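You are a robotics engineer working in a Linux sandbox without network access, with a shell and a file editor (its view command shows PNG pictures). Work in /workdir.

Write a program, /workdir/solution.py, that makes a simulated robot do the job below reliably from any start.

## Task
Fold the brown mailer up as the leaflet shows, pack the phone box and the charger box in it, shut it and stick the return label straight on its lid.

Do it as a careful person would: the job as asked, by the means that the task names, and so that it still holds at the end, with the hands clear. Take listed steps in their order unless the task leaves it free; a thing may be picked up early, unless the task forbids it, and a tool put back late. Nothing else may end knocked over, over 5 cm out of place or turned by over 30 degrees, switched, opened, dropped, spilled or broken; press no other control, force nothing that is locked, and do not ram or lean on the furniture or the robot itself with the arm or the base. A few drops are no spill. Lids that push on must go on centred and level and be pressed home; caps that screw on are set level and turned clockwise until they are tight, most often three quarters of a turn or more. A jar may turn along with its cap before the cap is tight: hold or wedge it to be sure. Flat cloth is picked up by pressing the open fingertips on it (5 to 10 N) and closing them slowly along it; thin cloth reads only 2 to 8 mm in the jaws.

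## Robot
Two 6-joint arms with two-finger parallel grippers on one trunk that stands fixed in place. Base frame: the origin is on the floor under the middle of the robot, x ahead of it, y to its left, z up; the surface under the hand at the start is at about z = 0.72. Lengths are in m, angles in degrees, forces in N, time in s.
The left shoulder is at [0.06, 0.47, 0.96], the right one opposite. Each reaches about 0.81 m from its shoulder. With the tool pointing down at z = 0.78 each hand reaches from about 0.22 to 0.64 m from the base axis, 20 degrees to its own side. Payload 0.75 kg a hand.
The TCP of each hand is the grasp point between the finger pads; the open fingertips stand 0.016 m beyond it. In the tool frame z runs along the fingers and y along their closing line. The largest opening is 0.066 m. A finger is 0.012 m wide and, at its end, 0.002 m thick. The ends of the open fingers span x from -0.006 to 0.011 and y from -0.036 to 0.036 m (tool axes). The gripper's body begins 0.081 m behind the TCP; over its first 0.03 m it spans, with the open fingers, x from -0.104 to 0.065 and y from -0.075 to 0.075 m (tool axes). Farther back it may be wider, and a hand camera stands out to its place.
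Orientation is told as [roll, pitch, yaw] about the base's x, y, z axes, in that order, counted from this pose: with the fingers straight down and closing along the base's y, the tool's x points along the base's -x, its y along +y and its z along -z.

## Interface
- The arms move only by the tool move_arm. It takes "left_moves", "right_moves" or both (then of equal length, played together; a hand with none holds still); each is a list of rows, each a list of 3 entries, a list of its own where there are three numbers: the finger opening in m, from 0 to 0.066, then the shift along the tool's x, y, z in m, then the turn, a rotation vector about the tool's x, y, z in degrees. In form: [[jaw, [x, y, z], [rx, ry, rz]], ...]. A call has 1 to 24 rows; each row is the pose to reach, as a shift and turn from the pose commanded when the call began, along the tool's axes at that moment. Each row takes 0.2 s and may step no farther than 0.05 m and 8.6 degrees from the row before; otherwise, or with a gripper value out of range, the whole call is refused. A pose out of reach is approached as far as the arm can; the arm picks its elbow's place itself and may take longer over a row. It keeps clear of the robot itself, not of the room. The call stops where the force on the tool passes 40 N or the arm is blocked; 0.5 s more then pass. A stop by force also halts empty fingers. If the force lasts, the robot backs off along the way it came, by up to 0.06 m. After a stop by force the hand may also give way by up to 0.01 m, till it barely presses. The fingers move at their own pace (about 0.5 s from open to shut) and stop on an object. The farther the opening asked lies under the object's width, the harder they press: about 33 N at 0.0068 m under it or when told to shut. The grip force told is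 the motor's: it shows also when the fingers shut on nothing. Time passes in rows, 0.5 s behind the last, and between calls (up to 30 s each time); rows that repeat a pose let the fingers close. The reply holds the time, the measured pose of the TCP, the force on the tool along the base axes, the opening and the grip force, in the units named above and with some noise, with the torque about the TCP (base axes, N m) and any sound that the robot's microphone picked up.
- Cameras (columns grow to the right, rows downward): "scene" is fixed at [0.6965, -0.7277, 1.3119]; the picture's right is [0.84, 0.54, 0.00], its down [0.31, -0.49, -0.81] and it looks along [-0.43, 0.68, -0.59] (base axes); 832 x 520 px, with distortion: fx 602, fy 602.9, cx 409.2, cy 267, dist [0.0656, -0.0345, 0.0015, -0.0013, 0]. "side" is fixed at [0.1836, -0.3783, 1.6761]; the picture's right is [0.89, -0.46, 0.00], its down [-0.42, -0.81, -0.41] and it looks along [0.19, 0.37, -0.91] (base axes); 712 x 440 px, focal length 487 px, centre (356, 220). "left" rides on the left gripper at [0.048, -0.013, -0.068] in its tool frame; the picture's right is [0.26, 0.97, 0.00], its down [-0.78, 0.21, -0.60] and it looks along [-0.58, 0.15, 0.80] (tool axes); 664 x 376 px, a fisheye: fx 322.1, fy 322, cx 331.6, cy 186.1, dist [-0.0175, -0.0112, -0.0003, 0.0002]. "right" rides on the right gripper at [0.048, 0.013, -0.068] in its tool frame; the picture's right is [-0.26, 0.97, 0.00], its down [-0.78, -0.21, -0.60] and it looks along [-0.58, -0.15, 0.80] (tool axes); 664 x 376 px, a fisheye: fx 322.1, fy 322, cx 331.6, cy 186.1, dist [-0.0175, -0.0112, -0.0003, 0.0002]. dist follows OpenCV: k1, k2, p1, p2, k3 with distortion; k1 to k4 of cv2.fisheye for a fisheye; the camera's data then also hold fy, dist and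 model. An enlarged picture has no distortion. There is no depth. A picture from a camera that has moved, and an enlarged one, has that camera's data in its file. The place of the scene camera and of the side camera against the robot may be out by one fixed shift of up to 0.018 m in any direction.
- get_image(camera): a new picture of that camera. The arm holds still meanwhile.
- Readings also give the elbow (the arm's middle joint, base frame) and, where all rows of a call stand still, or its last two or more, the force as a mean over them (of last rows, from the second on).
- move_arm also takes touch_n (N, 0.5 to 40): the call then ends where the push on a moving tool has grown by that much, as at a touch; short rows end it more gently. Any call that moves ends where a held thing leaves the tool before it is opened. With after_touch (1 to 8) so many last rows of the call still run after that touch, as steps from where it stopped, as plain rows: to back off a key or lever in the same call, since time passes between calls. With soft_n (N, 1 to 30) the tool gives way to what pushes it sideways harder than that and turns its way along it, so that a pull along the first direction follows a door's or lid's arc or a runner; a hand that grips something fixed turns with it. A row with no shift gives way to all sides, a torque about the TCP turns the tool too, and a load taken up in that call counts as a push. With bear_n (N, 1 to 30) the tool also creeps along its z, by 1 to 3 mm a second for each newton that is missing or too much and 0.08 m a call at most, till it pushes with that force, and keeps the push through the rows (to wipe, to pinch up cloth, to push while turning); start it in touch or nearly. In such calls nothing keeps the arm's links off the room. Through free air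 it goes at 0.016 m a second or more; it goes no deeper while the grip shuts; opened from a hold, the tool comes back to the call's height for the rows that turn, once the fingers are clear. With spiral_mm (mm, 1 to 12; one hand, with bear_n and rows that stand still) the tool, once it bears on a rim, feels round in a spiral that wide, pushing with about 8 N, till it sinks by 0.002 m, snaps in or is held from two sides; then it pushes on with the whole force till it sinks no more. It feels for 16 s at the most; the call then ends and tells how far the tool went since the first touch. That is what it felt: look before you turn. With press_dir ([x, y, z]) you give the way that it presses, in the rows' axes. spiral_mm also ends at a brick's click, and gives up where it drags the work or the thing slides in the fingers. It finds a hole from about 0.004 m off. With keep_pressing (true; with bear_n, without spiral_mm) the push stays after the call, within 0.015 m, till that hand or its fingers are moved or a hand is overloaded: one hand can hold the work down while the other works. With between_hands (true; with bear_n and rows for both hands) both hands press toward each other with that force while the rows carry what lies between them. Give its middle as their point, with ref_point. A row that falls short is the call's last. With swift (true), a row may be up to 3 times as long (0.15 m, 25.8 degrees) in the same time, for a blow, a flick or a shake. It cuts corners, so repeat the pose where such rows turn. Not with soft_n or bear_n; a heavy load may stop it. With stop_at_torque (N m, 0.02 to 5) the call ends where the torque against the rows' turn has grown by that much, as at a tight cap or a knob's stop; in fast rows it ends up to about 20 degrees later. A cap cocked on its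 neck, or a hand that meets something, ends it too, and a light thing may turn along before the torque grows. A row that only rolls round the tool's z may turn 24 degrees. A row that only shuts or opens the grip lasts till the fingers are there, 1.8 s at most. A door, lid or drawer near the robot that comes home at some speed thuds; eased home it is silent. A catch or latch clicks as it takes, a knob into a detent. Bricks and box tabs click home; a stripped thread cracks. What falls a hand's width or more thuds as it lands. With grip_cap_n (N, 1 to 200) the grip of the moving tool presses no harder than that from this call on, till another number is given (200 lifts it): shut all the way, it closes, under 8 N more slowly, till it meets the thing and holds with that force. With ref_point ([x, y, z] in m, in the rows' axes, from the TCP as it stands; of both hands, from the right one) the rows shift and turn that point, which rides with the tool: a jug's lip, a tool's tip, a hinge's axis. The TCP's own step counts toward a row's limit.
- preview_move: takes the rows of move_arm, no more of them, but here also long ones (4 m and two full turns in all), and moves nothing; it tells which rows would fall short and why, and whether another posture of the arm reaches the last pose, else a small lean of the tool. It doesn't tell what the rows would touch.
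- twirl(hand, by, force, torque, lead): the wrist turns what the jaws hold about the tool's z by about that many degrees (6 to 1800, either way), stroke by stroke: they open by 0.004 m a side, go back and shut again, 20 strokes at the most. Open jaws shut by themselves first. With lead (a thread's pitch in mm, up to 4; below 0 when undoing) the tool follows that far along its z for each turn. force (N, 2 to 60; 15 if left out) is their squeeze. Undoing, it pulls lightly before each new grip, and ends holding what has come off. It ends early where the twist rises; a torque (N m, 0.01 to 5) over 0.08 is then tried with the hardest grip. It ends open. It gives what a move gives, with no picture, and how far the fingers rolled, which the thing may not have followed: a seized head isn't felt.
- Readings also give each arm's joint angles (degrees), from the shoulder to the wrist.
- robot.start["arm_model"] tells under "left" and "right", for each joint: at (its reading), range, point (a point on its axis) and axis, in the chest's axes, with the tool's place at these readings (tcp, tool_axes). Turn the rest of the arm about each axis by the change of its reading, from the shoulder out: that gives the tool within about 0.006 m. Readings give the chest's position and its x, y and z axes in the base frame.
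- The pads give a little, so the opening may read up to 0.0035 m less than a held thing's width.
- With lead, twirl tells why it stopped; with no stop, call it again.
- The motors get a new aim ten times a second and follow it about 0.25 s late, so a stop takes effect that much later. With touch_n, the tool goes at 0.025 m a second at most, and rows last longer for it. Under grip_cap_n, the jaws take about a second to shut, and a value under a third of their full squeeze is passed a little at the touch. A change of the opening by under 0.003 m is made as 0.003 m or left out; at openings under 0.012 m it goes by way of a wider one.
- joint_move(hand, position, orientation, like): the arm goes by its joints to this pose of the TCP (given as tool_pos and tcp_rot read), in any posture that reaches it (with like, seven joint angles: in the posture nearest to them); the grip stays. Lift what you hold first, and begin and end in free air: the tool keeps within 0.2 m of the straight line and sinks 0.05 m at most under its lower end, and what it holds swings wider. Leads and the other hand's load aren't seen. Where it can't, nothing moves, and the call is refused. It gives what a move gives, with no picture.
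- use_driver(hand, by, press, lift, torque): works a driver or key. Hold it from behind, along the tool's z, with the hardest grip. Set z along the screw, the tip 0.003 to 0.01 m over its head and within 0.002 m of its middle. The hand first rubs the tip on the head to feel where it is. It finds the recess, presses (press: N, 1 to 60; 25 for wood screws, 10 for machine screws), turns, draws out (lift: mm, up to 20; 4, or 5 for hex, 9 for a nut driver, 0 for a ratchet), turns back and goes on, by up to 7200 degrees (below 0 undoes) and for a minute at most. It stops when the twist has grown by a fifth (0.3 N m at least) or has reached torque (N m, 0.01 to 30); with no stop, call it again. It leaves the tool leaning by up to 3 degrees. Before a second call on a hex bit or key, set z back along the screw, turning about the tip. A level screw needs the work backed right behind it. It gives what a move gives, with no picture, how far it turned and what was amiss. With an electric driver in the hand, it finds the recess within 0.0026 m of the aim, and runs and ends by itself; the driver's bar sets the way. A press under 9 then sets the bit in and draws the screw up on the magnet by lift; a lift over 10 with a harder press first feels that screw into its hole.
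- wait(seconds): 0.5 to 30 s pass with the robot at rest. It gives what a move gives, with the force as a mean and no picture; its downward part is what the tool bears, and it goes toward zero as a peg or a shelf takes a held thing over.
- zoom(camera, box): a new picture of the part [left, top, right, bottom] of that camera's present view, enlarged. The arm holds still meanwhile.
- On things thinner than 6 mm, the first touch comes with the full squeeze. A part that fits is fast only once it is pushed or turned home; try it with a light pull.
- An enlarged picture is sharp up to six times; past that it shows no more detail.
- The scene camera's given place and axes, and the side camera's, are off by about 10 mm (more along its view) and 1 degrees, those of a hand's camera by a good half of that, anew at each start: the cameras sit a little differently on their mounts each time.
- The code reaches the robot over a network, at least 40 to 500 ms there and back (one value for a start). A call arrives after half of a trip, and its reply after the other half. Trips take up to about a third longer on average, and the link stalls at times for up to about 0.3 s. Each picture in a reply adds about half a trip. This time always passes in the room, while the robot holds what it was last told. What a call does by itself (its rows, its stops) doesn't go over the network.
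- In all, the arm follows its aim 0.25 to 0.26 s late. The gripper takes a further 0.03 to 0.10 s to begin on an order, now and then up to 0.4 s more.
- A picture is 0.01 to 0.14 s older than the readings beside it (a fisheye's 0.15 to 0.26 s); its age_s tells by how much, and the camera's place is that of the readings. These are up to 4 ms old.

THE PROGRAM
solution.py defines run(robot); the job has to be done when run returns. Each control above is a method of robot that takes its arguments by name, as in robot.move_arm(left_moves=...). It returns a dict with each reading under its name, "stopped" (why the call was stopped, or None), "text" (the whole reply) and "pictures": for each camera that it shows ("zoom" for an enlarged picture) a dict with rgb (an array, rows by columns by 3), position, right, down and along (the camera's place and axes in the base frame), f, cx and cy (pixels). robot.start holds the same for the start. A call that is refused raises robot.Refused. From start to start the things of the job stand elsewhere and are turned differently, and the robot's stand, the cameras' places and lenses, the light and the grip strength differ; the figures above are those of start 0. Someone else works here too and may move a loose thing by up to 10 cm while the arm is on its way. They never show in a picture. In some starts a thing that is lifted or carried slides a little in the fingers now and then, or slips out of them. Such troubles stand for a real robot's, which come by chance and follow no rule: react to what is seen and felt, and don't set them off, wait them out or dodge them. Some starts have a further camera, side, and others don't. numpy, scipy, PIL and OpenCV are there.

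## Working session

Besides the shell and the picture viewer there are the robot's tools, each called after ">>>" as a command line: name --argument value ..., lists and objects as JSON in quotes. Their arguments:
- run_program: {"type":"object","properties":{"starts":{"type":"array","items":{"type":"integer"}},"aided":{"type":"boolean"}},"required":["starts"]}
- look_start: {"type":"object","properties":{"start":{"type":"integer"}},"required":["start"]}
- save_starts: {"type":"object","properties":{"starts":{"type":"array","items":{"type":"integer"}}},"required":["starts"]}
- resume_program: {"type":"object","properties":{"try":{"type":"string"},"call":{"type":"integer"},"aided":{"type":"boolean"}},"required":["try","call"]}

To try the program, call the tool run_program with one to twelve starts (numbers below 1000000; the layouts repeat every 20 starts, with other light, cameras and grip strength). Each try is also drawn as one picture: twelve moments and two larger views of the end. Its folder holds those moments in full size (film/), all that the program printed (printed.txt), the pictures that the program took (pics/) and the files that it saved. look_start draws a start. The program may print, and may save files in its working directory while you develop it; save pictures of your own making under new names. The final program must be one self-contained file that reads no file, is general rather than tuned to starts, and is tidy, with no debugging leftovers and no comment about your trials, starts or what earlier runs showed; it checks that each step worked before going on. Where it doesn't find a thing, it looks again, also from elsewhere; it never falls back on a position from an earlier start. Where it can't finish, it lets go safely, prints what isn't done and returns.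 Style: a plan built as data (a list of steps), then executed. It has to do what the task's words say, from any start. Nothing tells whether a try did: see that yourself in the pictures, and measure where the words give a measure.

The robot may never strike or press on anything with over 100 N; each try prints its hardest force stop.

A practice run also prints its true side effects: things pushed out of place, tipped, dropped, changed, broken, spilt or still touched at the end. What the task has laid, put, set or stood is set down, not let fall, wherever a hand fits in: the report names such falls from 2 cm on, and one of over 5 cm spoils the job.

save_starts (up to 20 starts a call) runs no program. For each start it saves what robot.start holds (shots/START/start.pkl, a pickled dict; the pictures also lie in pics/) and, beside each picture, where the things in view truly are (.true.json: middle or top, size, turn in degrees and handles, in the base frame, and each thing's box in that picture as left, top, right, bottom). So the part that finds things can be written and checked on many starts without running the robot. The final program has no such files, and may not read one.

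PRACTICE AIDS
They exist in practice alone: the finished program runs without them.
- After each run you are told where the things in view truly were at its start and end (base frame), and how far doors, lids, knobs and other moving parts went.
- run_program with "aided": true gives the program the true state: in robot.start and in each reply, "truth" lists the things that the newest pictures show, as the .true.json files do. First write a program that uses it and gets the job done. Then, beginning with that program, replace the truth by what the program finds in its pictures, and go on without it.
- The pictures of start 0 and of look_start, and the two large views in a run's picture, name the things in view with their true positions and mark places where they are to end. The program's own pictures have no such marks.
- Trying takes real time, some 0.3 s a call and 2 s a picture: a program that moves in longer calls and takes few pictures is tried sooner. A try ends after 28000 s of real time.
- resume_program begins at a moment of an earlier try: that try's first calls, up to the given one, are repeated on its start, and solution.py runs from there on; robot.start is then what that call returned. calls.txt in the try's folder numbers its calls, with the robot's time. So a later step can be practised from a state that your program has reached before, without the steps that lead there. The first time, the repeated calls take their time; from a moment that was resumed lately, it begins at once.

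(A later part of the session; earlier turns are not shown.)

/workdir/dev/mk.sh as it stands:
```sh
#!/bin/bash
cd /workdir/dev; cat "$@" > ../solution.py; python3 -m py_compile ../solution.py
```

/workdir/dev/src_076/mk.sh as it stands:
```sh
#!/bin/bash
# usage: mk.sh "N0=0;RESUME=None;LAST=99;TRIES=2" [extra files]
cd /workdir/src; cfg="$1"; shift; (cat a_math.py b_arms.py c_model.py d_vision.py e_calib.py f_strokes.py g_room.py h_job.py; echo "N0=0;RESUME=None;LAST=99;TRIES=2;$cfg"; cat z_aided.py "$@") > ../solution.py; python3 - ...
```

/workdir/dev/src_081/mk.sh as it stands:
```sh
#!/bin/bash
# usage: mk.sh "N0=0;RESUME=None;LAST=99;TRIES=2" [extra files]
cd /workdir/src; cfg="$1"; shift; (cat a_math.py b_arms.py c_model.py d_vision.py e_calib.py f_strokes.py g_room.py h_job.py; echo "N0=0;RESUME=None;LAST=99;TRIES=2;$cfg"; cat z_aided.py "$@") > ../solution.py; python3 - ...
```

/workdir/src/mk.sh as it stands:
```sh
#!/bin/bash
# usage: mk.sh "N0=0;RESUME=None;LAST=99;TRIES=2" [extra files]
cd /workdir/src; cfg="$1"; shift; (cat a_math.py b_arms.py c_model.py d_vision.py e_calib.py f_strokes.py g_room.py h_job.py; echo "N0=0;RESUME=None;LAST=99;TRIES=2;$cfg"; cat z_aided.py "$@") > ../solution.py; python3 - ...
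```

```bash
cd /workdir/src; cat h_job.py
```

```text
# ---------------------------------------------------------------- the job

TAG = {1: 'L', -1: 'R'}
ROLLED = {'outer': 89.5, 'top': 90, 'inner': 89.5, 'front_ear': 89.5, 'back_ear': 89.5}
PACKED_TOP = {'phone': 0.021, 'charger': 0.039}
LID_TOP = 0.061
FINISH = (0.39, 0.)                         # where the mailer lies best once its walls stand
FINISHING = wing_stroke() + mirrored(show_stroke(Hold(0, 0, 0), False) + stick_stroke(Hold(0, 0, 0)))
SURE = 0.7                                  # the likeness from which a thing counts as seen
SEARCH = ((0.45, 0.25), (0.33, 0.33), (0.56, 0.3), (0.54, 0.1), (0.3, 0.12), (0.42, -0.05))
Grasp = namedtuple('Grasp', 'cost frame R put')


class Job:
    """What is known of the table, and the steps of the work."""

    def __init__(self, robot):
        self.robot, self.drive = robot, Driver(robot)
        self.arms = self.drive.arms
        self.box, self.angles, self.locked = planar(0.31, 0, 0), dict.fromkeys(HINGES, 0.), set()
        self.things, self.bounds, self.achieved, self.expected = {}, None, set(), {}

    # Looking.

    def lookout(self, side, rise=0):
        x, y, yaw = xy_yaw(self.box)
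        frame = planar(np.clip(x, 0.31, 0.44), np.clip(y, -0.16, 0.16), np.clip(yaw, -0.2, 0.2))
        self.drive.perform(move('turn', LOOKOUT.but((0, 0, rise)), flip=False), side, frame)

    def both_views(self):
        for side in TAG:
            self.lookout(side)
        return self.drive.photos(*self.arms.values())

    def look(self, **expected):
        """See where the mailer and the loose boxes lie and how the mailer is folded. Returns the views."""
        free = [name for name in HINGES if name not in self.locked]
        expected = {name: angle for name, angle in expected.items() if name in free}
        for _ in range(3):
            views, before = self.both_views(), self.box
            tracker = Tracker(views, self.box, self.angles, expected,
                              [name for name in free if name in expected or abs(self.angles[name]) > 3])
            x = tracker.follow()
            if tracker.misfit(x) > 0.015:
                box, angles = tracker.unpack(x)
                tracker = Tracker(views, self.box, self.angles, expected, free)
                x = tracker.search(np.r_[xy_yaw(box), [angles[name] for name in free]])
            self.box, angles = tracker.unpack(x)
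            if tracker.misfit(x) < 0.05:
                self.angles = angles
                if apart(self.box, before)[0] < 0.04:
                    self.notice(views)
                    return views
        raise Trouble('the mailer does not look as it should')

    def note(self, name, T):
        self.things[name] = Thing(T, SIZES[name])
        if name == 'label':
            self.things['feeder'] = Thing(T @ pose([0.043, 0, 0]), (0.118, 0.12, 0.075))

    def notice(self, views):
        """Keep track of the boxes that are still to be packed."""
        for name in PACKED_TOP.keys() - self.achieved:
            likeness, T = best_spot(views, name, TABLE + SIZES[name][2], (0.45, 0.25), 0.3)
            if likeness > SURE and not self.inside(T):
                self.note(name, T)

    def inside(self, T):
        return (np.abs((inv(self.box) @ T)[:2, 3]) < (0.05, 0.085)).all()

    def peer(self, side, point, z):
        """A view of a point from high above."""
        out = (np.r_[point, 0] - shoulder(side)) * (1, 1, 0)
        height = TABLE + 0.235 - z
        tips = shoulder(side) * (1, 1, 0) + unit(out) * np.clip(norm(out) - 0.6 * height, 0.2, 0.47) + (z + height) * UP
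        arm = self.arms[side]
        self.drive.swing(arm, Aim(at_tip(tips, rz(np.arctan2(out[1], out[0])) @ DOWN), 0.066, np.zeros(3)))
        return self.drive.photos(arm)[0]

    def find(self, name):
        """Look for a thing where it was last seen, and then all over its side of the table."""
        side, z = -1 if name == 'label' else 1, TABLE + SIZES[name][2]
        hints = [self.things[name].pose[:2, 3]] if name in self.things else []
        self.lookout(side, 65)
        for hint in hints + [np.multiply(point, (1, side)) for point in SEARCH]:
            for _ in range(2):
                likeness, T = spot(self.peer(side, hint, z), name, z, hint, 0.22)
                if likeness < SURE or self.inside(T):
                    break
                if norm(T[:2, 3] - hint) < 0.03:
                    self.note(name, T)
                    return self.lookout(side, 65)
                hint = T[:2, 3]
        self.lookout(side, 65)
        raise Trouble(f'the {name} is not to be seen')

    # Making room and working.

    def make_room(self, options, ideal, fee=25, handicap=6, errand=None, **folds):
        """Lay the mailer where one of the (stroke, side) options has room, and return its index."""
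        def plan(things):
            planner = Planner(self.arms, things, self.bounds, errand)
            return planner, planner.best(sweeps, tows, xy_yaw(self.box), np.r_[ideal, 0], fee, handicap)

        def obstacle(cost):
            """A loose box that is worth sliding out of the way, and the shift."""
            for name in sorted(PACKED_TOP.keys() & self.things.keys()):
                planner, choice = plan([thing for other, thing in self.things.items() if other != name])
                needs, now = [(sweeps[choice.option], choice.place)], xy_yaw(self.box)
                if choice.tow is not None:
                    needs += [(tows[choice.tow], place) for place in np.linspace(now, choice.place, 5)]
                extra, shift = planner.parking(self.things[name], Sweep([], 1, self.angles), now, needs)
                if choice.cost + extra + 25 < cost:
                    return name, shift

        sweeps = [Sweep(stroke, side, self.angles, {**self.angles, **folds}) for stroke, side in options]
        holds = tow_options(self.angles)
        tows = [Sweep(stroke, side, self.angles) for stroke, side in holds]
        for fee in (fee, fee + 25, fee + 50, fee + 80, np.inf):
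            choice = plan(list(self.things.values()))[1]
            if choice.cost > 70 and errand is None and fee < np.inf and (found := obstacle(choice.cost)):
                self.slide(*found)
                self.look()
                choice = plan(list(self.things.values()))[1]
            if choice.tow is None:
                return choice.option
            goal = planar(*choice.place, self.box[2, 3])
            self.drive.perform(*holds[choice.tow], self.box, goal)
            self.box = goal
            self.look()

    def effort(self, stroke, side, frame):
        """The cost of a stroke away from the mailer, as to reach, the robot's stand and the table."""
        sweep, place = Sweep(stroke, side), xy_yaw(frame)
        return 4 * shortfall(sweep.leeway(place, self.arms), 7) + 3 * shortfall(sweep.margins(place[None], self.bounds)[0, 0], 8)

    @staticmethod
    def errand(stroke, side, frame):
        return apply(frame, Sweep(stroke, side).points / 1e3)

    def slide(self, name, shift):
        """Slide a box over the table with the left hand."""
        self.find(name)
        T = self.things[name].pose
        frames = [planar(*T[:2, 3], azimuth) for azimuth in (self.outward(name), 0)]
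        options = [(slope, slide_stroke(slope, shift @ frame[:3, :3] * 1e3), frame)
                   for frame in frames for slope in range(-60, 41, 10)]
        _, stroke, frame = min(options, key=lambda key: self.effort(key[1], 1, key[2]) + abs(key[0] + 20) / 10)
        if self.locked:
            self.make_room([([], 1)], FINISH, errand=self.errand(stroke, 1, frame))
        self.drive.perform(stroke, 1, frame)
        self.note(name, pose(shift) @ T)
        self.find(name)

    def work(self, stroke, side, **expected):
        """Play a stroke, and look at what it has done."""
        self.expected = expected
        self.drive.perform(stroke, side, self.box)
        return self.look(**expected)

    def folded(self, **least):
        return all(self.angles[name] >= angle for name, angle in least.items())

    def back_off(self, let_go=True):
        """Draw both hands out of the work."""
        for arm in sorted(self.arms.values(), key=lambda arm: norm(arm.row.aim.push)):
            for _ in range(3):
                T, jaw = arm.pose(), arm.row.aim.jaw
                arm.relax()
                if apply(T, TIP)[2] > TABLE + 0.11:
                    break
                if let_go and arm.grip > 3 and arm.width > 0.001:
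                    jaw = min(0.066, arm.width + 0.012)
                back = pose(-0.05 * T[:3, 2]) @ T
                above = pose(UP * max(0, TABLE + 0.14 - apply(back, TIP)[2])) @ back
                for poses, options in (([pose(0.002 * UP) @ T], {'hold': 2, 'grip_cap_n': 200}), ([back, above], {})):
                    aims = [Aim(X, jaw, np.zeros(3)) for X in poses]
                    self.drive.attempt(self.drive.move, {arm: aims}, step=15, **options)

    # The steps.

    def survey(self):
        """Find the flat blank, and calibrate the arms and their cameras on it."""
        for arm in self.arms.values():
            arm.calibration = np.zeros(21)
            arm.stay(0.066)
        views = self.both_views()
        self.box, share = find_blank(views)
        if share < 0.5:
            self.box, share = find_blank(views + [View(self.robot.get_image(camera='scene')['pictures']['scene'])])
        views = []
        for side, arm in self.arms.items():
            for T in survey_poses(side, self.box[1, 3]):
                self.drive.move({arm: [Aim(T, 0.066, np.zeros(3))]}, step=45, turn=8)
                views += self.drive.photos(arm)
            self.lookout(side)
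        for least in (0, 5):
            sightings = [(view, seen) for view in views if (seen := sight_blank(view, self.box)) is not None]
            if not sightings or min(sum(view.arm is arm for view, _ in sightings) for arm in self.arms.values()) < least:
                raise Trouble('the blank is not where it was first seen')
            self.box, misses = calibrate(self.arms, sightings, self.box)
        fitted = self.box
        for arm in self.arms.values():
            arm.stay(0.066)
        self.look()
        if np.percentile(misses, 80) > 0.002 or apart(fitted, self.box)[0] > 0.004:
            raise Trouble('the views of the blank do not agree')
        self.achieved.add('survey')

    def find_things(self):
        for name in SIZES.keys() - self.things.keys():
            self.find(name)
        blank = apply(self.box, card_points({}) / 1e3)
        self.bounds = Bounds(min(RIGHT_Y, self.things['label'].pose[1, 3] - 0.015),
                             max(blank[:, 1].max(), *(thing.rim()[:, 1].max() for thing in self.things.values())),
                             max(PLATFORM_X, blank[:, 0].min()) + 0.03)

    def raise_wall(self, wall):
        ears = {side: f'{wall}_ear{TAG[side]}' for side in TAG}
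        if self.angles[wall] > 35:
            pinch = []
            takes = [(take_standing_wall(wall, self.angles[wall], self.angles[ears[side]]), side) for side in TAG]
        else:
            pinch = pinch_stroke(82 if wall == 'back' else -80, 146.5)
            turns = (10, -8) if wall == 'back' else (-10,)
            takes = [(take_flat_wall(wall, turn), side) for side in TAG for turn in turns]
        options = [(pinch + wall_stroke(wall, *take), side) for take, side in takes]
        take, side = takes[self.make_room(options, (0.32, 0.04), **{wall: 150})]
        if pinch:
            self.work(pinch, side, **{ears[side]: 12})
            if self.angles[ears[side]] < 6:
                raise Trouble('the ear has not come up')
        self.work(wall_stroke(wall, *take), side, **{wall: 86, ears[side]: -3, ears[-side]: -10})

    def loosen_side(self, side):
        stroke = pinch_stroke(-20, 220.2, 36, 180)
        self.make_room([(stroke, side)], (0.35, 0.04 * side))
        self.work(stroke, side, **{'inner' + TAG[side]: 11})

    def fold_ears(self, side):
        def stroke(walls):
            sweeps = (ear_stroke(wall, self.angles[wall], self.angles[ears[wall]]) for wall in walls)
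            return held(sum(sweeps, []), HOLD_BASE, 20)

        ears = {wall: f'{wall}_ear{TAG[side]}' for wall in ('back', 'front')}
        walls = [wall for wall, ear in ears.items() if self.angles[ear] < 76]
        choices = [(walls, lift_stroke() + roll_stroke())] * (side > 0) + [(walls, []), (walls[:1], [])]
        options = [(stroke(walls) + ahead, side) for walls, ahead in choices]
        walls = choices[self.make_room(options, (0.355, 0.03 * side), handicap=35)][0]
        self.work(stroke(walls), side, **{ears[wall]: 86 for wall in walls})

    def lift_side(self, side):
        options = [(held(lift_stroke() + ahead, HOLD_BASE, 20), side) for ahead in (roll_stroke(), [])]
        self.make_room(options, (0.355, 0.03 * side), 50 if side > 0 else 25, 35)
        self.work(options[1][0], side, **{'outer' + TAG[side]: 48})

    def roll_side(self, side):
        def upright():
            return self.drive.clicks or self.folded(**{outer: 80}) and self.angles[top] + self.angles[inner] > 155

        rolled = {name + TAG[side]: angle for name, angle in ROLLED.items()}
        outer, top, inner, *ears = rolled
        if not upright():
            if not self.folded(**{outer: 25}):
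                if not self.folded(**dict.fromkeys(ears, 60)):
                    self.fold_ears(side)
                self.lift_side(side)
            roll = held(roll_stroke(self.angles[top] + self.angles[inner] > 75), HOLD_BASE, 20)
            self.make_room([(roll + seat_stroke(), side)], (0.355, 0.03 * side), 50)
            self.work(roll, side, **rolled)
        for force in (25, 32):
            if not upright():
                raise Trouble('the inner wall has not stayed down')
            self.work(seat_stroke(force), side, **rolled)
            if self.drive.clicks:
                break
        if upright():
            if self.locked:
                rolled.update(front=89.3, back=89.3)
            self.angles.update(rolled)
            self.locked.update(rolled)

    def outward(self, name):
        """The direction (radians) in which a thing lies from the left shoulder."""
        return np.arctan2(*(self.things[name].pose[:3, 3] - shoulder(1))[1::-1])

    def grasps(self, name):
        """Ways to take a box, leaning as far as reach demands."""
        (x, y, yaw), azimuth = xy_yaw(self.things[name].pose), self.outward(name)
        to_read = inv(self.arms[1].error(self.arms[1].q))
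        for quarter, put in enumerate(PUTS[name]):
            frame = planar(x, y, azimuth + (yaw + (quarter + 1) * np.pi / 2 - azimuth) % np.pi - np.pi / 2)
            toward = np.sign(frame[:3, :3].T @ rz(azimuth) @ (0, -1, 0))
            for pitch, roll in product(range(0, 13, 4), (0, 4, 8)):
                R = ry(rad(pitch) * toward[1]) @ rx(rad(roll) * toward[0]) @ DOWN
                spare = min(leeway(postures(1, to_read @ frame @ way.pose(1))[0]) for way in pick_ways(R))
                yield Grasp(4 * shortfall(spare, 5) + 0.5 * pitch + roll + 6 * quarter, frame, R,
                            put.but(R=put.R @ ry(-rad(pitch) * toward[1])))

    def grasp(self, name):
        return min(self.grasps(name), key=lambda grasp: grasp.cost)

    def draw_near(self, name):
        """Bring a box within easy reach of the left hand, and clear of the robot's stand."""
        for _ in range(3):
            x = self.things[name].pose[0, 3]
            if x < 0.265:
                self.slide(name, np.array([0.3 - x, 0, 0]))
            elif self.grasp(name).cost > 32:
                self.slide(name, rz(self.outward(name)) @ (-0.07, 0, 0))

    def bypass(self, grasp):
        """The waypoint, in a grasp's frame, by which the hand keeps clear of the mailer's wing."""
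        above, to_box = pick_ways(grasp.R)[0], inv(self.box) @ grasp.frame
        return above.but(to_box[1, :3] * max(0, BYPASS - apply(to_box, above.p / 1e3)[1] * 1e3))

    def sight_box(self, name):
        """Bring the left hand over a box, and return the grasp for where it lies now."""
        grasp = self.grasp(name)
        beside, above = self.bypass(grasp), pick_ways(grasp.R)[0]
        self.drive.perform(move('turn', beside, flip=False) + move('go', above), 1, grasp.frame)
        likeness, T = spot(self.drive.photos(self.arms[1])[0], name, TABLE + SIZES[name][2], grasp.frame[:2, 3], 0.06)
        if likeness < 0.6 or apart(T, self.things[name].pose)[0] > 0.02:
            self.drive.perform(move('go', beside), 1, grasp.frame)
            self.find(name)
            raise Trouble(f'the {name} box has moved')
        self.note(name, T)
        return self.grasp(name)

    def is_packed(self, name, views):
        likeness, T = best_spot(views, name, self.box[2, 3] + PACKED_TOP[name], self.box[:2, 3], 0.1)
        return likeness > (0.5 if name == 'phone' else 0.65) and self.inside(T)

    def put_back(self, grasp):
        """If the left hand still holds a box, set it down where it was taken from."""
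        arm = self.arms[1]
        if arm.width > 0.03 and arm.grip > 5:
            self.back_off(let_go=False)
            gap = BYPASS / 1e3 - apply(inv(self.box) @ arm.pose(), TIP)[1]
            self.drive.move({arm: [Aim(pose(self.box[:3, 1] * max(gap, 0)) @ arm.pose(), 0, np.zeros(3))]})
            self.drive.perform(return_stroke(grasp.R, self.bypass(grasp)), 1, grasp.frame)

    def pack(self, name):
        if not self.is_packed(name, self.look()):
            self.draw_near(name)
            grasp = self.grasp(name)
            errand = self.errand(pick_stroke(grasp.R, grasp.put.jaw), 1, grasp.frame)
            self.make_room([(put_stroke(grasp.put) + FINISHING, 1)], FINISH, errand=errand)
            grasp = self.sight_box(name)
            fetch = pick_stroke(grasp.R, grasp.put.jaw) + move('go', self.bypass(grasp).but(grip=0))
            try:
                self.drive.perform(fetch, 1, grasp.frame)
                self.drive.perform(put_stroke(grasp.put), 1, self.box)
            except (Trouble, self.robot.Refused):
                self.put_back(grasp)
                raise
            if not self.is_packed(name, self.look()) and self.drive.attempt(self.find, name):
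                raise Trouble(f'the {name} box lies outside the mailer')
        self.achieved.add(name)
        del self.things[name]

    def wings_in(self):
        return self.folded(lid=36, wingL=72, wingR=72)

    def fold_wings(self):
        self.make_room([(FINISHING, 1)], FINISH)
        stroke = wing_stroke(*(self.angles[name] for name in ('lid', 'wingL', 'wingR')))
        self.work(stroke, 1, lid=65, wingL=88, wingR=88)

    def crease_tuck(self):
        def stroke():
            return crease_stroke(self.angles['lid'], self.angles['tuck'])

        if not self.wings_in():
            self.fold_wings()
        if not self.wings_in():
            raise Trouble('the wings have not stayed in')
        self.make_room([(held(stroke() + tuck_stroke(), HOLD_WALL, 20), 1)], FINISH)
        self.work(held(stroke(), HOLD_WALL, 20), 1, lid=46, tuck=59)

    def tuck_in(self):
        if self.angles['lid'] > 54 or not self.wings_in():
            self.crease_tuck()
        self.work(held(tuck_stroke(), HOLD_WALL, 20), 1, lid=78, tuck=99)

    def shut_lid(self):
        self.work(shut_stroke(), 1, lid=91, tuck=88)

    def label_skew(self, views):
        """The angle (degrees) by which the label lies askew on the lid; None if it is not there."""
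        likeness, T = best_spot(views, 'stuck label', self.box[2, 3] + LID_TOP, self.box[:2, 3], 0.08)
        return (deg(xy_yaw(inv(self.box) @ T)[2]) + 90) % 180 - 90 if likeness > 0.55 else None

    def sight_label(self, hold):
        """See with the left hand's camera how the right hand really holds the label."""
        hand = self.arms[-1].pose()
        normal = hand[:3, 1] * np.sign(hand[2, 1])
        between_fingers = pose(apply(hand, TIP), np.c_[hand[:3, 2], np.cross(normal, hand[:3, 2]), normal])
        level, view = planar(0.4, 0, 0), self.drive.photos(self.arms[1])[0]
        view.as_read, view.arm = level @ inv(between_fingers) @ view.pose(), None
        middle = apply(level, rz(-rad(hold.turn)) @ (LABEL_END - hold.u, hold.v, 0) / 1e3)
        likeness, T = spot(view, 'label', TABLE, middle, 0.03)
        if likeness > 0.45:
            u, v, turn = xy_yaw(inv(T) @ level) * (1e3, 1e3, deg(1))
            if abs(turn - hold.turn) < 30:
                return Hold(turn, u + LABEL_END, -v)
        return hold

    def lay_label(self):
        def cost(hold, slope, flip):
            stroke = peel_stroke(hold, slope, flip)
            return (self.effort(stroke, -1, frame) + 3 * shortfall(Sweep(stroke, -1).points[:, 2].min(), 30)
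                    + 0.3 * hold.turn + abs(slope - 22))

        self.find('label')
        frame = planar(*xy_yaw(self.things['label'].pose))
        holds = [Hold(turn, 0, turn / 4.5) for turn in range(0, 91, 15)]
        hold, slope, flip = min(product(holds, (16, 22, 28, 34), (False, True)), key=lambda key: cost(*key))
        peel, shows = peel_stroke(hold, slope, flip), [show_stroke(hold, flip) for flip in (False, True)]
        options = [(show + stick_stroke(hold) + smooth_stroke(), -1) for show in shows]
        show = shows[self.make_room(options, FINISH, errand=self.errand(peel, -1, frame))]
        self.drive.perform(peel, -1, frame)
        self.drive.perform(show, -1, self.box)
        return self.work(stick_stroke(self.sight_label(hold)), -1)

    def stick_label(self):
        if self.label_skew(self.look()) is None and self.label_skew(self.lay_label()) is None:
            raise Trouble('the label is not on the lid')
        skew = self.label_skew(self.work(smooth_stroke(), -1))
        if skew is None:
            raise Trouble('the label has not stayed on the lid')
        if abs(skew) > 5:
            print(f'The label lies {abs(skew):.0f} degrees askew.')
        self.achieved.add('label')

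    def carry_out(self, step):
        """Try a step until it is done, and tell whether it is."""
        self.drive.clicks = 0
        for _ in range(step.tries):
            if step.done(self):
                break
            self.expected = {}
            try:
                step.act(self, *step.arguments)
            except (Trouble, self.robot.Refused) as trouble:
                print(f'While trying to {step.title}: {trouble}')
                self.back_off()
                if 'survey' in self.achieved:
                    self.drive.attempt(self.look, **self.expected)
        return step.done(self)


Step = namedtuple('Step', 'title act arguments done tries', defaults=(5,))
PLAN = [
    Step('find the mailer', Job.survey, (), lambda job: 'survey' in job.achieved),
    Step('find the boxes and the label', Job.find_things, (), lambda job: job.bounds is not None, 2),
    Step('raise the front wall', Job.raise_wall, ('front',), lambda job: job.folded(front=79)),
    Step('raise the back wall', Job.raise_wall, ('back',), lambda job: job.folded(back=78)),
    Step('loosen the left side', Job.loosen_side, (1,), lambda job: job.folded(innerL=6)),
    Step('loosen the right side', Job.loosen_side, (-1,), lambda job: job.folded(innerR=6)),
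    Step('fold the right ears in', Job.fold_ears, (-1,), lambda job: job.folded(front_earR=76, back_earR=76), 6),
    Step('fold the left ears in', Job.fold_ears, (1,), lambda job: job.folded(front_earL=76, back_earL=76), 6),
    Step('lift the left side', Job.lift_side, (1,), lambda job: job.folded(outerL=25)),
    Step('roll the left side over', Job.roll_side, (1,), lambda job: 'topL' in job.locked),
    Step('lift the right side', Job.lift_side, (-1,), lambda job: job.folded(outerR=25)),
    Step('roll the right side over', Job.roll_side, (-1,), lambda job: 'topR' in job.locked),
    Step('pack the phone box', Job.pack, ('phone',), lambda job: 'phone' in job.achieved, 6),
    Step('pack the charger box', Job.pack, ('charger',), lambda job: 'charger' in job.achieved, 6),
    Step('fold the wings in', Job.fold_wings, (), lambda job: job.folded(lid=45, wingL=76, wingR=76)),
    Step('crease the tuck flap', Job.crease_tuck, (), lambda job: job.folded(tuck=45)),
    Step('tuck the flap in', Job.tuck_in, (), lambda job: job.folded(lid=67, tuck=80)),
    Step('shut the lid', Job.shut_lid, (), lambda job: job.folded(lid=86, tuck=60), 3),
    Step('stick the label on', Job.stick_label, (), lambda job: 'label' in job.achieved, 3),
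]


def run(robot):
    job = Job(robot)
    for k, step in enumerate(PLAN):
        if not job.carry_out(step):
            job.back_off()
            print('Not done: ' + '; '.join(step.title for step in PLAN[k:]) + '.')
            return
    print('The mailer is folded, packed, shut and labelled.')
```

```bash
cd /workdir/src; cat g_room.py z_aided.py; cat ../dev/ld.py ../dev/ed.py ../dev/fk.sh ../dev/x_reroll.py
```

```text
# ---------------------------------------------------------------- room for the strokes

# Solids of the hand, from (x0, x1, y0, y1) at one distance behind the fingertips to the next.
FINGER = (((-2.5, 7.5, 0, 2), 0), ((-9, 14, 1.5, 11.5), 25), ((-22, 25, 4.5, 31), 75), ((-22, 25, 6, 41), 97))
HAND_BODY = ((((-20, 20, -73, 73), 95), ((-20, 20, -73, 73), 115)),
             (((-32, 32, -32, 32), 115), ((-32, 32, -32, 32), 240)),
             (((-110, -60, -22, 22), 110), ((-110, -25, -22, 22), 155)),
             (((35, 65, -30, 30), 82), ((25, 65, -30, 30), 115)))
PLATFORM_X, PLATFORM_TOP = 0.186, 134       # the robot's own stand
FAR_X = 0.625                               # the work stays on this side of the leaflets
RIGHT_Y = -0.27                             # and on this side of the bench's right part
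CARD_ALLOWANCE = 10                         # the card may come this much nearer to a thing than a hand
CELL, CELLS = 5, 241
Bounds = namedtuple('Bounds', 'right left near')     # within these the table is known to be there and free


def skin(sections, step=9):
    """Points on the surface of a solid, in the tool frame (mm)."""
    points = []
    for (a, near), (b, far) in zip(sections, sections[1:]):
        for t in np.linspace(0, 1, int((far - near) / step) + 2):
            x0, x1, y0, y1 = np.add(a, t * np.subtract(b, a))
            corners = np.array([(x0, y0), (x1, y0), (x1, y1), (x0, y1)])
            ring = np.r_[along(corners, step)[0], np.c_[corners, np.zeros(4)]]
            points.append(ring + [0, 0, 16 - near - t * (far - near)])
    return np.vstack(points)


FINGER_SKIN, BODY_SKIN = skin(FINGER), np.vstack([skin(part) for part in HAND_BODY])


def hand_points(T, jaw):
    finger = FINGER_SKIN + [0, jaw / 2, 0]
    return apply(T, np.vstack([finger, finger * [1, -1, 1], BODY_SKIN]) / 1e3)


def card_points(angles):
    frames = fold(angles)
    return np.vstack([apply(frames[name], along(panel.outline, 3.5)[0]) for name, panel in PANELS.items()])


class Thing(namedtuple('Thing', 'pose size')):
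    """A block: the pose of its top's middle, and its length, width and height."""

    def rim(self):
        outline = apply(self.pose, along(rectangle(*self.size[:2]), 0.012, 0)[0])
        return np.r_[outline, self.pose[None, :3, 3]][:, :2]

    def height(self):
        return (self.pose[2, 3] - TABLE) * 1e3


class Sweep:
    """The space that a stroke takes up, in the mailer's frame, and the arms' ways through it."""

    def __init__(self, stroke, side, *shapes):
        self.card = np.vstack([np.zeros((0, 3))] + [card_points(angles) for angles in shapes])
        self.legs, points, commanded = [], [np.zeros((0, 3))], []
        for hand in (1, -1):
            last = None
            for who, verb, ways, options in stroke:
                if hand * side not in who:
                    continue
                if verb == 'turn' or not self.legs:
                    last = None
                    self.legs.append((hand, options.get('flip', False), []))
                for way in ways:
                    T = way.pose(hand)
                    count = int(max(np.divide(apart(last[0], T), (0.012, 8)))) + 1 if last else 1
                    for t in np.arange(1, count + 1) / count:
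                        at, jaw = (blend(last[0], T, t), last[1] + t * (way.jaw - last[1])) if last else (T, way.jaw)
                        points.append(hand_points(at, jaw) * 1e3)
                        commanded.append(points[-1] + UP * way.push[2])
                        if t == 1 or round(t * count) % 3 == 0:
                            self.legs[-1][2].append(at)
                    last = T, way.jaw
        self.points, self.maps = np.vstack(points), {}
        everything = np.r_[self.card, self.points]
        raised = np.vstack(commanded + [self.card[self.card[:, 2] > 70] + (CARD_ALLOWANCE, 0, 0)])
        self.hulls = [cv2.convexHull(np.float32(np.r_[p[p[:, 2] < height, :2], [[0, 0]]]))[:, 0]
                      for p, height in ((raised, PLATFORM_TOP), (everything, 80), (everything, 18))]

    def distances(self, height):
        """A map of the distance (mm) to the nearest swept point below a height."""
        height = round(height)
        if height not in self.maps:
            maps = []
            for points in (self.card, self.points):
                cells = np.clip(points[points[:, 2] < height, :2] / CELL + CELLS / 2, 0, CELLS - 1).astype(int)
                taken = np.zeros((CELLS, CELLS), np.uint8)
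                taken[cells[:, 0], cells[:, 1]] = 1
                taken = cv2.morphologyEx(taken, cv2.MORPH_CLOSE, np.ones((3, 3), np.uint8))
                for outline in cv2.findContours(taken, cv2.RETR_EXTERNAL, cv2.CHAIN_APPROX_SIMPLE)[0]:
                    cv2.fillPoly(taken, [outline], 1)
                outside, inside = (cv2.distanceTransform(m, cv2.DIST_L2, 5) for m in (1 - taken, taken))
                maps.append((np.minimum(outside, CELLS) - inside - 0.5) * CELL)
            self.maps[height] = np.minimum(maps[0] + CARD_ALLOWANCE, maps[1])
        return self.maps[height]

    def clearance(self, places, things):
        """The gap (mm) to the nearest thing for each place (x, y, yaw) of the mailer."""
        x, y, c, s = places[:, :1], places[:, 1:2], np.cos(places[:, 2:]), np.sin(places[:, 2:])
        gap = np.full(len(places), 99.)
        for thing in things:
            dx, dy = thing.rim()[:, 0] - x, thing.rim()[:, 1] - y
            u, v = (np.clip(w * 1e3 / CELL + CELLS / 2, 0, CELLS - 1).astype(int)
                    for w in (c * dx + s * dy, c * dy - s * dx))
            gap = np.minimum(gap, self.distances(thing.height() + 9)[u, v].min(1))
        return gap

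    def margins(self, places, bounds):
        """The gaps (mm) left to the robot's stand, to the far limit, and to the right and left bounds."""
        def extent(hull, axis):
            yaw = places[:, 2:] - axis * np.pi / 2
            return places[:, axis, None] * 1e3 + np.cos(yaw) * hull[:, 0] - np.sin(yaw) * hull[:, 1]

        return np.c_[extent(self.hulls[0], 0).min(1) - PLATFORM_X * 1e3, FAR_X * 1e3 - extent(self.hulls[1], 0).max(1),
                     extent(self.hulls[2], 1).min(1) - bounds.right * 1e3, (bounds.left - places[:, 1]) * 1e3 - 110]

    def leeway(self, place, arms):
        """The least leeway (degrees) of the arms' joints with the mailer at this place."""
        box, least = planar(*place), 99
        for hand, flip, poses in self.legs:
            q = postures(hand, box @ poses[0])[flip]
            to_read = inv(arms[hand].error(q)) @ box
            for T in poses:
                q = ik(hand, to_read @ T, q)
                least = min(least, leeway(q))
            if least < -5:
                break
        return least


PLACES = np.array([(x, y, rad(yaw)) for x in np.arange(0.27, 0.451, 0.005)
                   for y in np.arange(-0.16, 0.241, 0.01) for yaw in range(-24, 25, 4)])
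SHIFTS = np.array(list(product(np.arange(-0.26, 0.2, 0.01), np.arange(-0.08, 0.12, 0.01), [0])))
Choice = namedtuple('Choice', 'cost option place tow')


def span(places, place):
    """How far places lie from another, in mm, a degree counting as two."""
    return norm((places - place) * (1e3, 1e3, 2 * deg(1)), axis=-1)


def shortfall(value, wanted):
    """A cost that begins where a margin is less than wanted, and rises steeply once none is left."""
    return np.maximum(wanted - value, 0) + 10 * np.maximum(-value, 0)


class Planner:
    """Chooses where on the table the mailer lies for a stroke, and how it is towed there."""

    def __init__(self, arms, things, bounds, errand=None):
        """errand holds the points that a hand passes when it fetches something."""
        self.arms, self.things, self.bounds = arms, things, bounds
        self.errand = None if errand is None else cKDTree(errand)

    def crowding(self, sweep, places):
        return (2 * shortfall(sweep.clearance(places, self.things), 22)
                + shortfall(sweep.margins(places, self.bounds), 6) @ (3, 1, 1, 1))

    def strain(self, sweep, place):
        cost = 4 * shortfall(sweep.leeway(place, self.arms), 7)
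        if self.errand:
            cost += 3 * shortfall(self.errand.query(apply(planar(*place), sweep.card / 1e3))[0].min() * 1e3 - 8, 18)
        return cost

    def cost(self, sweep, place, ideal):
        return self.crowding(sweep, place[None])[0] + self.strain(sweep, place) + 0.15 * span(place, ideal)

    def tow(self, tows, start, end):
        """The cost and the index of the best way to tow the mailer from start to end."""
        path = np.linspace(start, end, 8)
        costs = []
        for sweep in tows:
            margins = sweep.margins(path, self.bounds)
            gaps = np.c_[sweep.clearance(path, self.things) - 12, margins[:, 1:]]
            costs.append(3 * np.maximum(np.minimum(gaps[0], 0) - gaps.min(0), 0).sum()
                         + 3 * shortfall(margins[:, 0].min(), 2)
                         + 4 * shortfall(min(sweep.leeway(place, self.arms) for place in (start, end)), 3))
            if costs[-1] == 0:
                break
        return min(costs), int(np.argmin(costs))

    def best(self, sweeps, tows, now, ideal, fee, handicap):
        """The cheapest choice of a sweep, a place and, if need be, a tow.

        A tow costs a fee, and each sweep a handicap more than the one before.
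        """
        best = min(Choice(self.cost(sweep, now, ideal) + handicap * k, k, now, None) for k, sweep in enumerate(sweeps))
        travel = 0.15 * span(PLACES, ideal) + 0.04 * span(PLACES, now) + fee
        for k, sweep in enumerate(sweeps):
            costs = self.crowding(sweep, PLACES) + travel + handicap * k
            tried = []
            for i in np.argsort(costs):
                if costs[i] >= best.cost or len(tried) > 400:
                    break
                if any(span(PLACES[i], place) < min(excess / 4, 30) for place, excess in tried):
                    continue
                cost = costs[i] + self.strain(sweep, PLACES[i])
                if cost < best.cost:
                    extra, tow = self.tow(tows, now, PLACES[i])
                    cost += extra
                    if cost < best.cost:
                        best = Choice(cost, k, PLACES[i], tow)
                tried.append((PLACES[i], cost - best.cost))
        return best

    def parking(self, thing, lying, now, needs):
        """The cost and the shift that take a thing clear of some (sweep, place) needs, past the mailer as it lies."""
        x, y = thing.pose[0, 3] + SHIFTS[:, 0], thing.rim()[:, 1].max() + SHIFTS[:, 1]
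        fine = (x >= self.bounds.near) & (x <= max(thing.pose[0, 3], 0.58)) & (y <= self.bounds.left + 0.002)
        others = cKDTree(np.vstack([other.rim() for other in self.things]))
        wanted = min(lying.clearance(now[None], [thing])[0], CARD_ALLOWANCE + 6)
        for t in np.linspace(0.1, 1, 10):
            fine &= lying.clearance(now - t * SHIFTS, [thing]) >= wanted
            fine &= others.query(thing.rim() + t * SHIFTS[:, None, :2])[0].min(1) > 0.01 + 0.025 * (t == 1)
        gap = np.min([sweep.clearance(place - SHIFTS, [thing]) for sweep, place in needs], 0)
        costs = np.where(fine, shortfall(gap, 22) + 0.5 * shortfall(gap, 40) + 60 * norm(SHIFTS, axis=1), np.inf)
        return costs.min(), SHIFTS[costs.argmin()]


# ---- development harness (logging only)
import pickle, glob, time, traceback, builtins
np.set_printoptions(precision=3,suppress=True,linewidth=170)
_trace=open('trace.txt','w')
def print(*a):
    line=' '.join(map(str,a)); _trace.write(line+'\n'); _trace.flush()
    if globals().get('LOUD') or line.startswith(('FAILED','DONE','real','ERROR','While','The label')): builtins.print(line[:200])
SHORT={'front wall':'front','back wall':'back','lid':'lid','tuck flap':'tuck'}
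for w,s,g in(('left','L',1),('right','R',-1)):
    for a,k in(('front ear','front_ear'),('back ear','back_ear'),('lid wing','wing'),('outer wall','outer'),('wall top','top'),('inner wall','inner')): SHORT[w+' '+a]=k+s
class Spy:
    def __init__(s,robot): s.r=robot; s.Refused=robot.Refused; s.start=robot.start; s.truth={}; s.now={}; s.n=0; s.t=0; s.log=[]; s.calls=[]; s.seen(robot.start); s.told={}; s.tag=''
    def seen(s,r):
        s.t=r.get('time',s.t); now={SHORT.get(t['name'].replace('brown mailer ',''),t['name']):t for t in r.get('truth',[])}; s.now.update(now); s.truth.update(now)
        odd=[l for l in r['text'].split('\n') if l.startswith(('stopped','heard')) or 'short' in l and 'joints allow' not in l]
        if odd: print('   !',round(s.t),re.sub(r'\(the readings.*|; the commanded.*|stopped in |the force on the tool passed its limit|, approached as far as the arm can','',' '.join(odd))[:130])
    def __getattr__(s,name):
        def call(**kw):
            s.n+=1
            try: r=getattr(s.r,name)(**kw)
            except s.Refused as e: print('   refused',name,str(e)[:200]); raise
            s.seen(r)
            if 'left_tool_pos' in r: s.last=r; s.calls.append((s.n,name,s.tag,kw,{k:v for k,v in r.items() if k not in('pictures','truth')}))
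            return r
        return call
    def angles(s): return {k:v['now'] for k,v in s.now.items() if k in PANELS}
def wrap(owner,name):
    def deco(f):
        old=owner[name] if isinstance(owner,dict) else getattr(owner,name); new=lambda *a,**k:f(old,*a,**k)
        owner.__setitem__(name,new) if isinstance(owner,dict) else setattr(owner,name,new)
    return deco
@wrap(Driver,'photos')
def _(old,self,*arms):
    s=self.robot; s.now={}; V=old(self,*arms)
    for v in V: s.log.append(dict(c=v.camera,side=v.arm.side,q=v.q,cal=v.arm.calibration,T=v.pose(),width=v.arm.width,tag=s.tag,truth=dict(s.truth),now=list(s.now),t=s.t,hand=v.arm.pose(),other=self.arms[-v.arm.side].pose()))
    return V
_m=[0]
@wrap(Tracker,'misfit')
def _(old,self,x): _m[0]=old(self,x); return _m[0]
@wrap(Tracker,'search')
def _(old,self,x): print(f'    search (misfit {_m[0]:.3f})'); return old(self,x)
@wrap(Job,'look')
def _(old,self,**ex):
    s=self.robot; before=dict(box=self.box,angles=dict(self.angles),expected=ex,locked=set(self.locked))
    try: return old(self,**ex)
    finally:
        for e in s.log[-2:]: e.update(look=True,before=before,box=self.box,angles=dict(self.angles))
        D=inv(before['box'])@self.box; A={k:v for k,v in self.angles.items() if abs(v-s.told.get(k,0))>3.5}; s.told.update(A); T=s.angles()
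        print(f'  {s.t:.0f}s #{len(s.log)-2}',' '.join(f'{k}={v:.0f}' for k,v in A.items()),'| moved',(D[:2,3]*1e3).round().astype(int),int(deg(xy_yaw(D)[2]).round()),f'm{_m[0]*100:.1f}'*int(_m[0]>0.005),*[f'{k}!{T[k]:.0f}' for k in T if abs(T[k]-self.angles[k])>7])
@wrap(Planner,'best')
def _(old,self,sweeps,*a):
    c=old(self,sweeps,*a); _,k,place,tow=c; w=sweeps[k]
    print(f'  plan {c.cost:.0f} opt{k} {place[:2]} {deg(place[2]):.0f} tow={tow} gap {w.clearance(place[None],self.things)[0]:.0f} margin {w.margins(place[None],self.bounds).min():.0f} lee {w.leeway(place,self.arms):.0f} things {len(self.things)}'); return c
@wrap(Job,'slide')
def _(old,self,name,shift):
    p=self.things[name].pose[:2,3]; print('    slide',name,p,shift[:2]); old(self,name,shift); print('    slid, off by',((self.things[name].pose[:2,3]-p-shift[:2])*1e3).round())
@wrap(Job,'sight_label')
def _(old,self,hold): r=old(self,hold); print('    hold',np.round(hold,1),np.round(r,1)); return r
@wrap(globals(),'calibrate')
def _(old,*a): r=old(*a); print('  misses',(r[1]*1e3).round(1)); return r
@wrap(globals(),'find_blank')
def _(old,*a): r=old(*a); print('  blank',xy_yaw(r[0]),f'{r[1]:.2f}'); return r
@wrap(globals(),'best_spot')
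def _(old,views,name,z,middle,radius):
    r=old(views,name,z,middle,radius)
    if radius<0.2 and r[1] is not None: print(f'    in box: {name} {r[0]:.2f}',((r[1][:2,3]-middle)*1e3).round(),deg(xy_yaw(r[1])[2]).round(1))
    return r
@wrap(Job,'note')
def _(old,self,name,T):
    if name not in self.things or apart(T,self.things[name].pose)[0]>0.012: print('    seen',name,T[:2,3],deg(xy_yaw(T)[2]).round())
    old(self,name,T)
@wrap(Job,'sight_box')
def _(old,self,name): g=old(self,name); print('    grasp',round(g.cost),g.R[:,2].round(2),g.put.jaw); return g
@wrap(Job,'label_skew')
def _(old,self,v): r=old(self,v); print('    skew',r); return r
@wrap(Job,'back_off')
def _(old,self,*a,**k):
    tb=sys.exc_info()[2]
    if tb: print('    at',[(f.name,f.lineno) for f in traceback.extract_tb(tb)][1:4],f'call {self.robot.n} t {self.robot.t:.0f} #{len(self.robot.log)}'); self.drive.photos(*self.arms.values())
    old(self,*a,**k)
import sys
_settles=[]
@wrap(Driver,'settle')
def _(old,self,arms):
    n=self.robot.n; a=[norm(x.miss())*1e3 for x in arms]; old(self,arms); b=[norm(x.miss())*1e3 for x in arms]; _settles.append((self.robot.n-n,max(a),max(b)))
    if max(b)>2.5: print(f'    settle {self.robot.t:.0f}s',np.round(a,1),np.round(b,1))
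@wrap(Driver,'do_ground')
def _(old,self,arms,f):
    old(self,arms,f)
    if abs(arms[0].rise)>0.0025: print(f'    ground {self.robot.t:.0f}s {arms[0].name} {arms[0].rise*1e3:.1f}')
def checkpoint(job,i):
    s=job.robot; st=dict(i=i,cal={k:a.calibration for k,a in job.arms.items()},rows={k:tuple([a.row.command,tuple(a.row.aim),a.row.q,a.trailing,a.trim]) for k,a in job.arms.items()},things={k:tuple(t) for k,t in job.things.items()},told=s.told,
        job={k:(tuple(v) if k=='bounds' and v else v) for k,v in vars(job).items() if k not in('robot','drive','arms','things')},t=s.t,n=s.n)
    pickle.dump(st,open(f'ck{i:02d}.pkl','wb'))
def restore(job,path):
    st=pickle.load(open(path,'rb')); s=job.robot; vars(job).update(st['job']); s.told=st['told']; job.things={k:Thing(*t) for k,t in st['things'].items()}
    for k,a in job.arms.items(): a.calibration=st['cal'][k]; c,aim,q,a.trailing,a.trim=st['rows'][k]; a.row=Row(c,Aim(*aim),q)
    if job.bounds: job.bounds=Bounds(*(tuple(job.bounds)+(0.215,))[:3])
    s.n+=st['n']; return st['i']
def run(robot):
    s=Spy(robot); job=Job(s); first=0; t0=time.time()
    try:
        if RESUME and robot.start["time"]>5: first=restore(job,min((f'/workdir/runs/{r}/ck{i:02d}.pkl' for r,i in RESUME),key=lambda p:abs(pickle.load(open(p,'rb'))['t']-robot.start['time'])))
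        if first and "PREP" in globals(): first=PREP(job) or first
        for i,step in list(enumerate(PLAN))[first:(LAST if first else globals().get("LAST0",99))+1]:
            checkpoint(job,i); print(f'{i} {step.title} @{s.n}'); s.tag=step.title
            if not job.carry_out(step._replace(tries=min(step.tries,TRIES))): print('FAILED',step.title); job.back_off(); break
        else: checkpoint(job,min(LAST+1,len(PLAN))); print('DONE @',s.n)
    except Exception as e: print('ERROR',repr(e),[(f.name,f.lineno) for f in traceback.extract_tb(e.__traceback__)])
    print('settles',np.mean(_settles+[(0,0,0)],0).round(1)); print('real',round(time.time()-t0)); pickle.dump(s.log,open('log.pkl','wb')); pickle.dump(s.calls,open('calls.pkl','wb'))

TRACE=globals().get('TRACE')
if TRACE:
    _go=Driver.do_go; _last={}
    def traced(self,arms,frame,*ways,**o):
        s=self.robot; mode=TRACE(s,arms,ways,o)
        if not mode: return _go(self,arms,frame,*ways,**o)
        for k,w in enumerate(ways):
            try: _go(self,arms,frame,w,**{**o,'hold':o.get('hold',0) if k==len(ways)-1 else 0})
            finally:
                if mode>1: self.photos(*[arms[0],self.arms[-arms[0].side]][:mode-1])
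                A={k:v for k,v in s.angles().items() if abs(v-_last.setdefault(k,v))>1.5}; _last.update(A); out=''
                for a in arms:
                    tip=apply(inv(frame)@a.pose(),w.offset(a.side))*1e3*[1,a.side,1]; F=frame[:3,:3].T@s.last[a.name+'_contact_force']*[1,a.side,1]
                    out+=f' {a.name[0]} d{(tip-w.p).round().astype(int)} F{F.round().astype(int)} w{a.width*1e3:.1f}/{a.grip:.0f}'
                print(f'#{len(s.log)-1} {w.p.round().astype(int)}{out}',' '.join(f'{k}={v:.1f}' for k,v in A.items()))
    Driver.do_go=traced
import sys,os,pickle,glob,json
sys.path.insert(0,'/workdir/dev')
from sheet import load,sheet
for _f in 'a_math b_arms c_model d_vision e_calib f_strokes g_room h_job'.split(): exec(compile(open(f'/workdir/src/{_f}.py').read(),_f,'exec'))
np.set_printoptions(precision=3,suppress=True,linewidth=170)
def calls(run): return pickle.load(open(glob.glob(f'/workdir/runs/{run}/calls.pkl')[0],'rb'))
def ck(run,i): return pickle.load(open(glob.glob(f'/workdir/runs/{run}/ck{i:02d}.pkl')[0],'rb'))
def tips(run,t0,t1,i,sides=(1,-1)):
    st=ck(run,i); arms={s:Arm(n) for s,n in ((1,'left'),(-1,'right')) if s in sides}
    for s in arms: arms[s].calibration=st['cal'][s]
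    for n,name,tag,kw,r in calls(run):
        if t0<=r['time']<=t1:
            out=''
            for s,a in arms.items():
                a.update(r); out+=f" {a.name[0]} {(apply(inv(st['job']['box'])@a.pose(),TIP)*1e3).round(1)} F{np.round(r[a.name+'_contact_force'])} w{a.width*1e3:.1f}"
            print(n,round(r['time']),out)
def sub(f,a,b,n=1):
    f='/workdir/src/'+f; s=open(f).read(); assert s.count(a)>=1,(f,a); open(f,'w').write(s.replace(a,b) if n==0 else s.replace(a,b,n))
def cut(f,a,b,new):
    f='/workdir/src/'+f; s=open(f).read(); i=s.index(a); j=s.index(b,i) if b else len(s); open(f,'w').write(s[:i]+new+s[j:])
#!/bin/bash
cd /workdir; python3 dev/fake.py "range(0,20,2)" "$@" > /tmp/f0.txt 2>&1 &  python3 dev/fake.py "range(1,20,2)" "$@" > /tmp/f1.txt 2>&1; wait
cat /tmp/f0.txt /tmp/f1.txt | sort -n
def PREP(job):
    failed=set(); go=Driver.do_go
    def do_go(self,arms,frame,*ways,**o):
        if ways[0].jaw==8.4 and arms[0].side not in failed: failed.add(arms[0].side); raise Trouble('test')
        go(self,arms,frame,*ways,**o)
    Driver.do_go=do_go
```

```bash
cd /workdir/src; ./mk.sh "TRIES=2;RESUME=[('084_start18',8),('084_start1',8)];LAST=11"; grep -n "^8 " ../runs/084_start{18,1,3}/trace.txt
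```

```text
../runs/084_start18/trace.txt:72:8 roll the left side over @487
../runs/084_start1/trace.txt:45:8 roll the left side over @370
../runs/084_start3/trace.txt:49:8 roll the left side over @391
```

>>> resume_program --try "084_start18" --call 487 --aided true

```text
start 18: the program ran to its end; ended at 1083 s after 179 calls; force stops 0; side effects: none; picture: runs/088_start18/film.png
truly, at the start (base frame, m): brown mailer middle [0.306, -0.139, 0.721], turned -88.0 degrees; phone box middle [0.481, 0.152, 0.729], turned 87.0 degrees; brown mailer inside top [0.31, -0.139, 0.723], turned -88.0 degrees; charger box middle [0.335, 0.189, 0.729], turned -64.0 degrees; return label middle [0.397, -0.373, 0.795], turned -86.0 degrees; label feeder middle [0.44, -0.37, 0.757], turned -86.0 degrees; brown mailer right back ear middle [0.395, -0.256, 0.721], turned to 0.0 degrees (shut 90.0, open 0.0); brown mailer right wall top middle [0.311, -0.3, 0.721], turned to 0.0 degrees (shut 90.0, open 0.0); brown mailer right outer wall middle [0.31, -0.267, 0.721], turned to -0.0 degrees (shut 90.0, open 0.0); brown mailer right inner wall middle [0.312, -0.332, 0.721], turned to 0.0 degrees (shut 90.0, open 0.0); brown mailer left inner wall middle [0.3, 0.054, 0.721], turned to 0.0 degrees (shut 90.0, open 0.0); brown mailer left wall top middle [0.301, 0.021, 0.721], turned to 0.0 degrees (shut 90.0, open 0.0); brown mailer right lid wing middle [0.481, -0.243, 0.721], turned to 0.0 degrees (shut 90.0, open 0.0); brown mailer left outer wall middle [0.302, -0.011, 0.721], turned to -0.0 degrees (shut 90.0, open 0.0); brown mailer left back ear middle [0.387, -0.017, 0.721], turned to 0.0 degrees (shut 90.0, open 0.0); brown mailer right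 front ear middle [0.225, -0.262, 0.721], turned to -0.0 degrees (shut 90.0, open 0.0)
truly, at the end (base frame, m): brown mailer middle [0.345, 0.028, 0.721], turned -90.0 degrees; phone box middle [0.481, 0.152, 0.729], turned 87.0 degrees; brown mailer inside top [0.349, 0.028, 0.723], turned -90.0 degrees; charger box middle [0.237, 0.191, 0.729], turned -63.0 degrees; return label middle [0.397, -0.373, 0.795], turned -86.0 degrees; brown mailer left lid wing middle [0.403, 0.137, 0.836], turned to 1.1 degrees (shut 90.0, open 0.0); brown mailer right lid wing middle [0.403, -0.081, 0.836], turned to 0.3 degrees (shut 90.0, open 0.0); brown mailer left wall top middle [0.346, 0.123, 0.78], turned to 93.1 degrees (shut 90.0, open 0.0); brown mailer right wall top middle [0.345, -0.067, 0.781], turned to 89.5 degrees (shut 90.0, open 0.0); brown mailer left outer wall middle [0.346, 0.127, 0.751], turned to 89.5 degrees (shut 90.0, open 0.0); brown mailer right outer wall middle [0.345, -0.07, 0.751], turned to 89.5 degrees (shut 90.0, open 0.0); brown mailer left inner wall middle [0.346, 0.12, 0.751], turned to 86.2 degrees (shut 90.0, open 0.0); brown mailer left front ear middle [0.314, 0.123, 0.75], turned to 89.5 degrees (shut 90.0, open 0.0); brown mailer left back ear middle [0.378, 0.123, 0.75], turned to 89.5 degrees (shut 90.0, open 0.0); brown mailer right inner wall middle [0.345, -0.063, 0.752], turned to 89.8 degrees (shut 90.0, open 0.0); brown mailer right front ear middle [0.313, -0.067, 0.75], turned to 89.5 degrees (shut 90.0, open 0.0)
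truly, parts that move: brown mailer right back ear turns from 90 (shut) to 0 (open) degrees: 0 at the start, 0 to 90.1 on the way, 89.5 at the end; brown mailer right wall top turns from 90 (shut) to 0 (open) degrees: 0 at the start, 0 to 99.8 on the way, 89.5 at the end; brown mailer right outer wall turns from 90 (shut) to 0 (open) degrees: -0 at the start, -0 to 90.5 on the way, 89.5 at the end; brown mailer right inner wall turns from 90 (shut) to 0 (open) degrees: 0 at the start, 0 to 109.1 on the way, 89.8 at the end; brown mailer left inner wall turns from 90 (shut) to 0 (open) degrees: 0 at the start, 0 to 111.1 on the way, 86.2 at the end; brown mailer left wall top turns from 90 (shut) to 0 (open) degrees: 0 at the start, -0.6 to 95.7 on the way, 93.1 at the end; brown mailer right lid wing turns from 90 (shut) to 0 (open) degrees: 0 at the start, 0 to 0.3 on the way, 0.3 at the end; brown mailer left outer wall turns from 90 (shut) to 0 (open) degrees: -0 at the start, -0 to 91.4 on the way, 89.5 at the end
DONE @ 666
real 167
```

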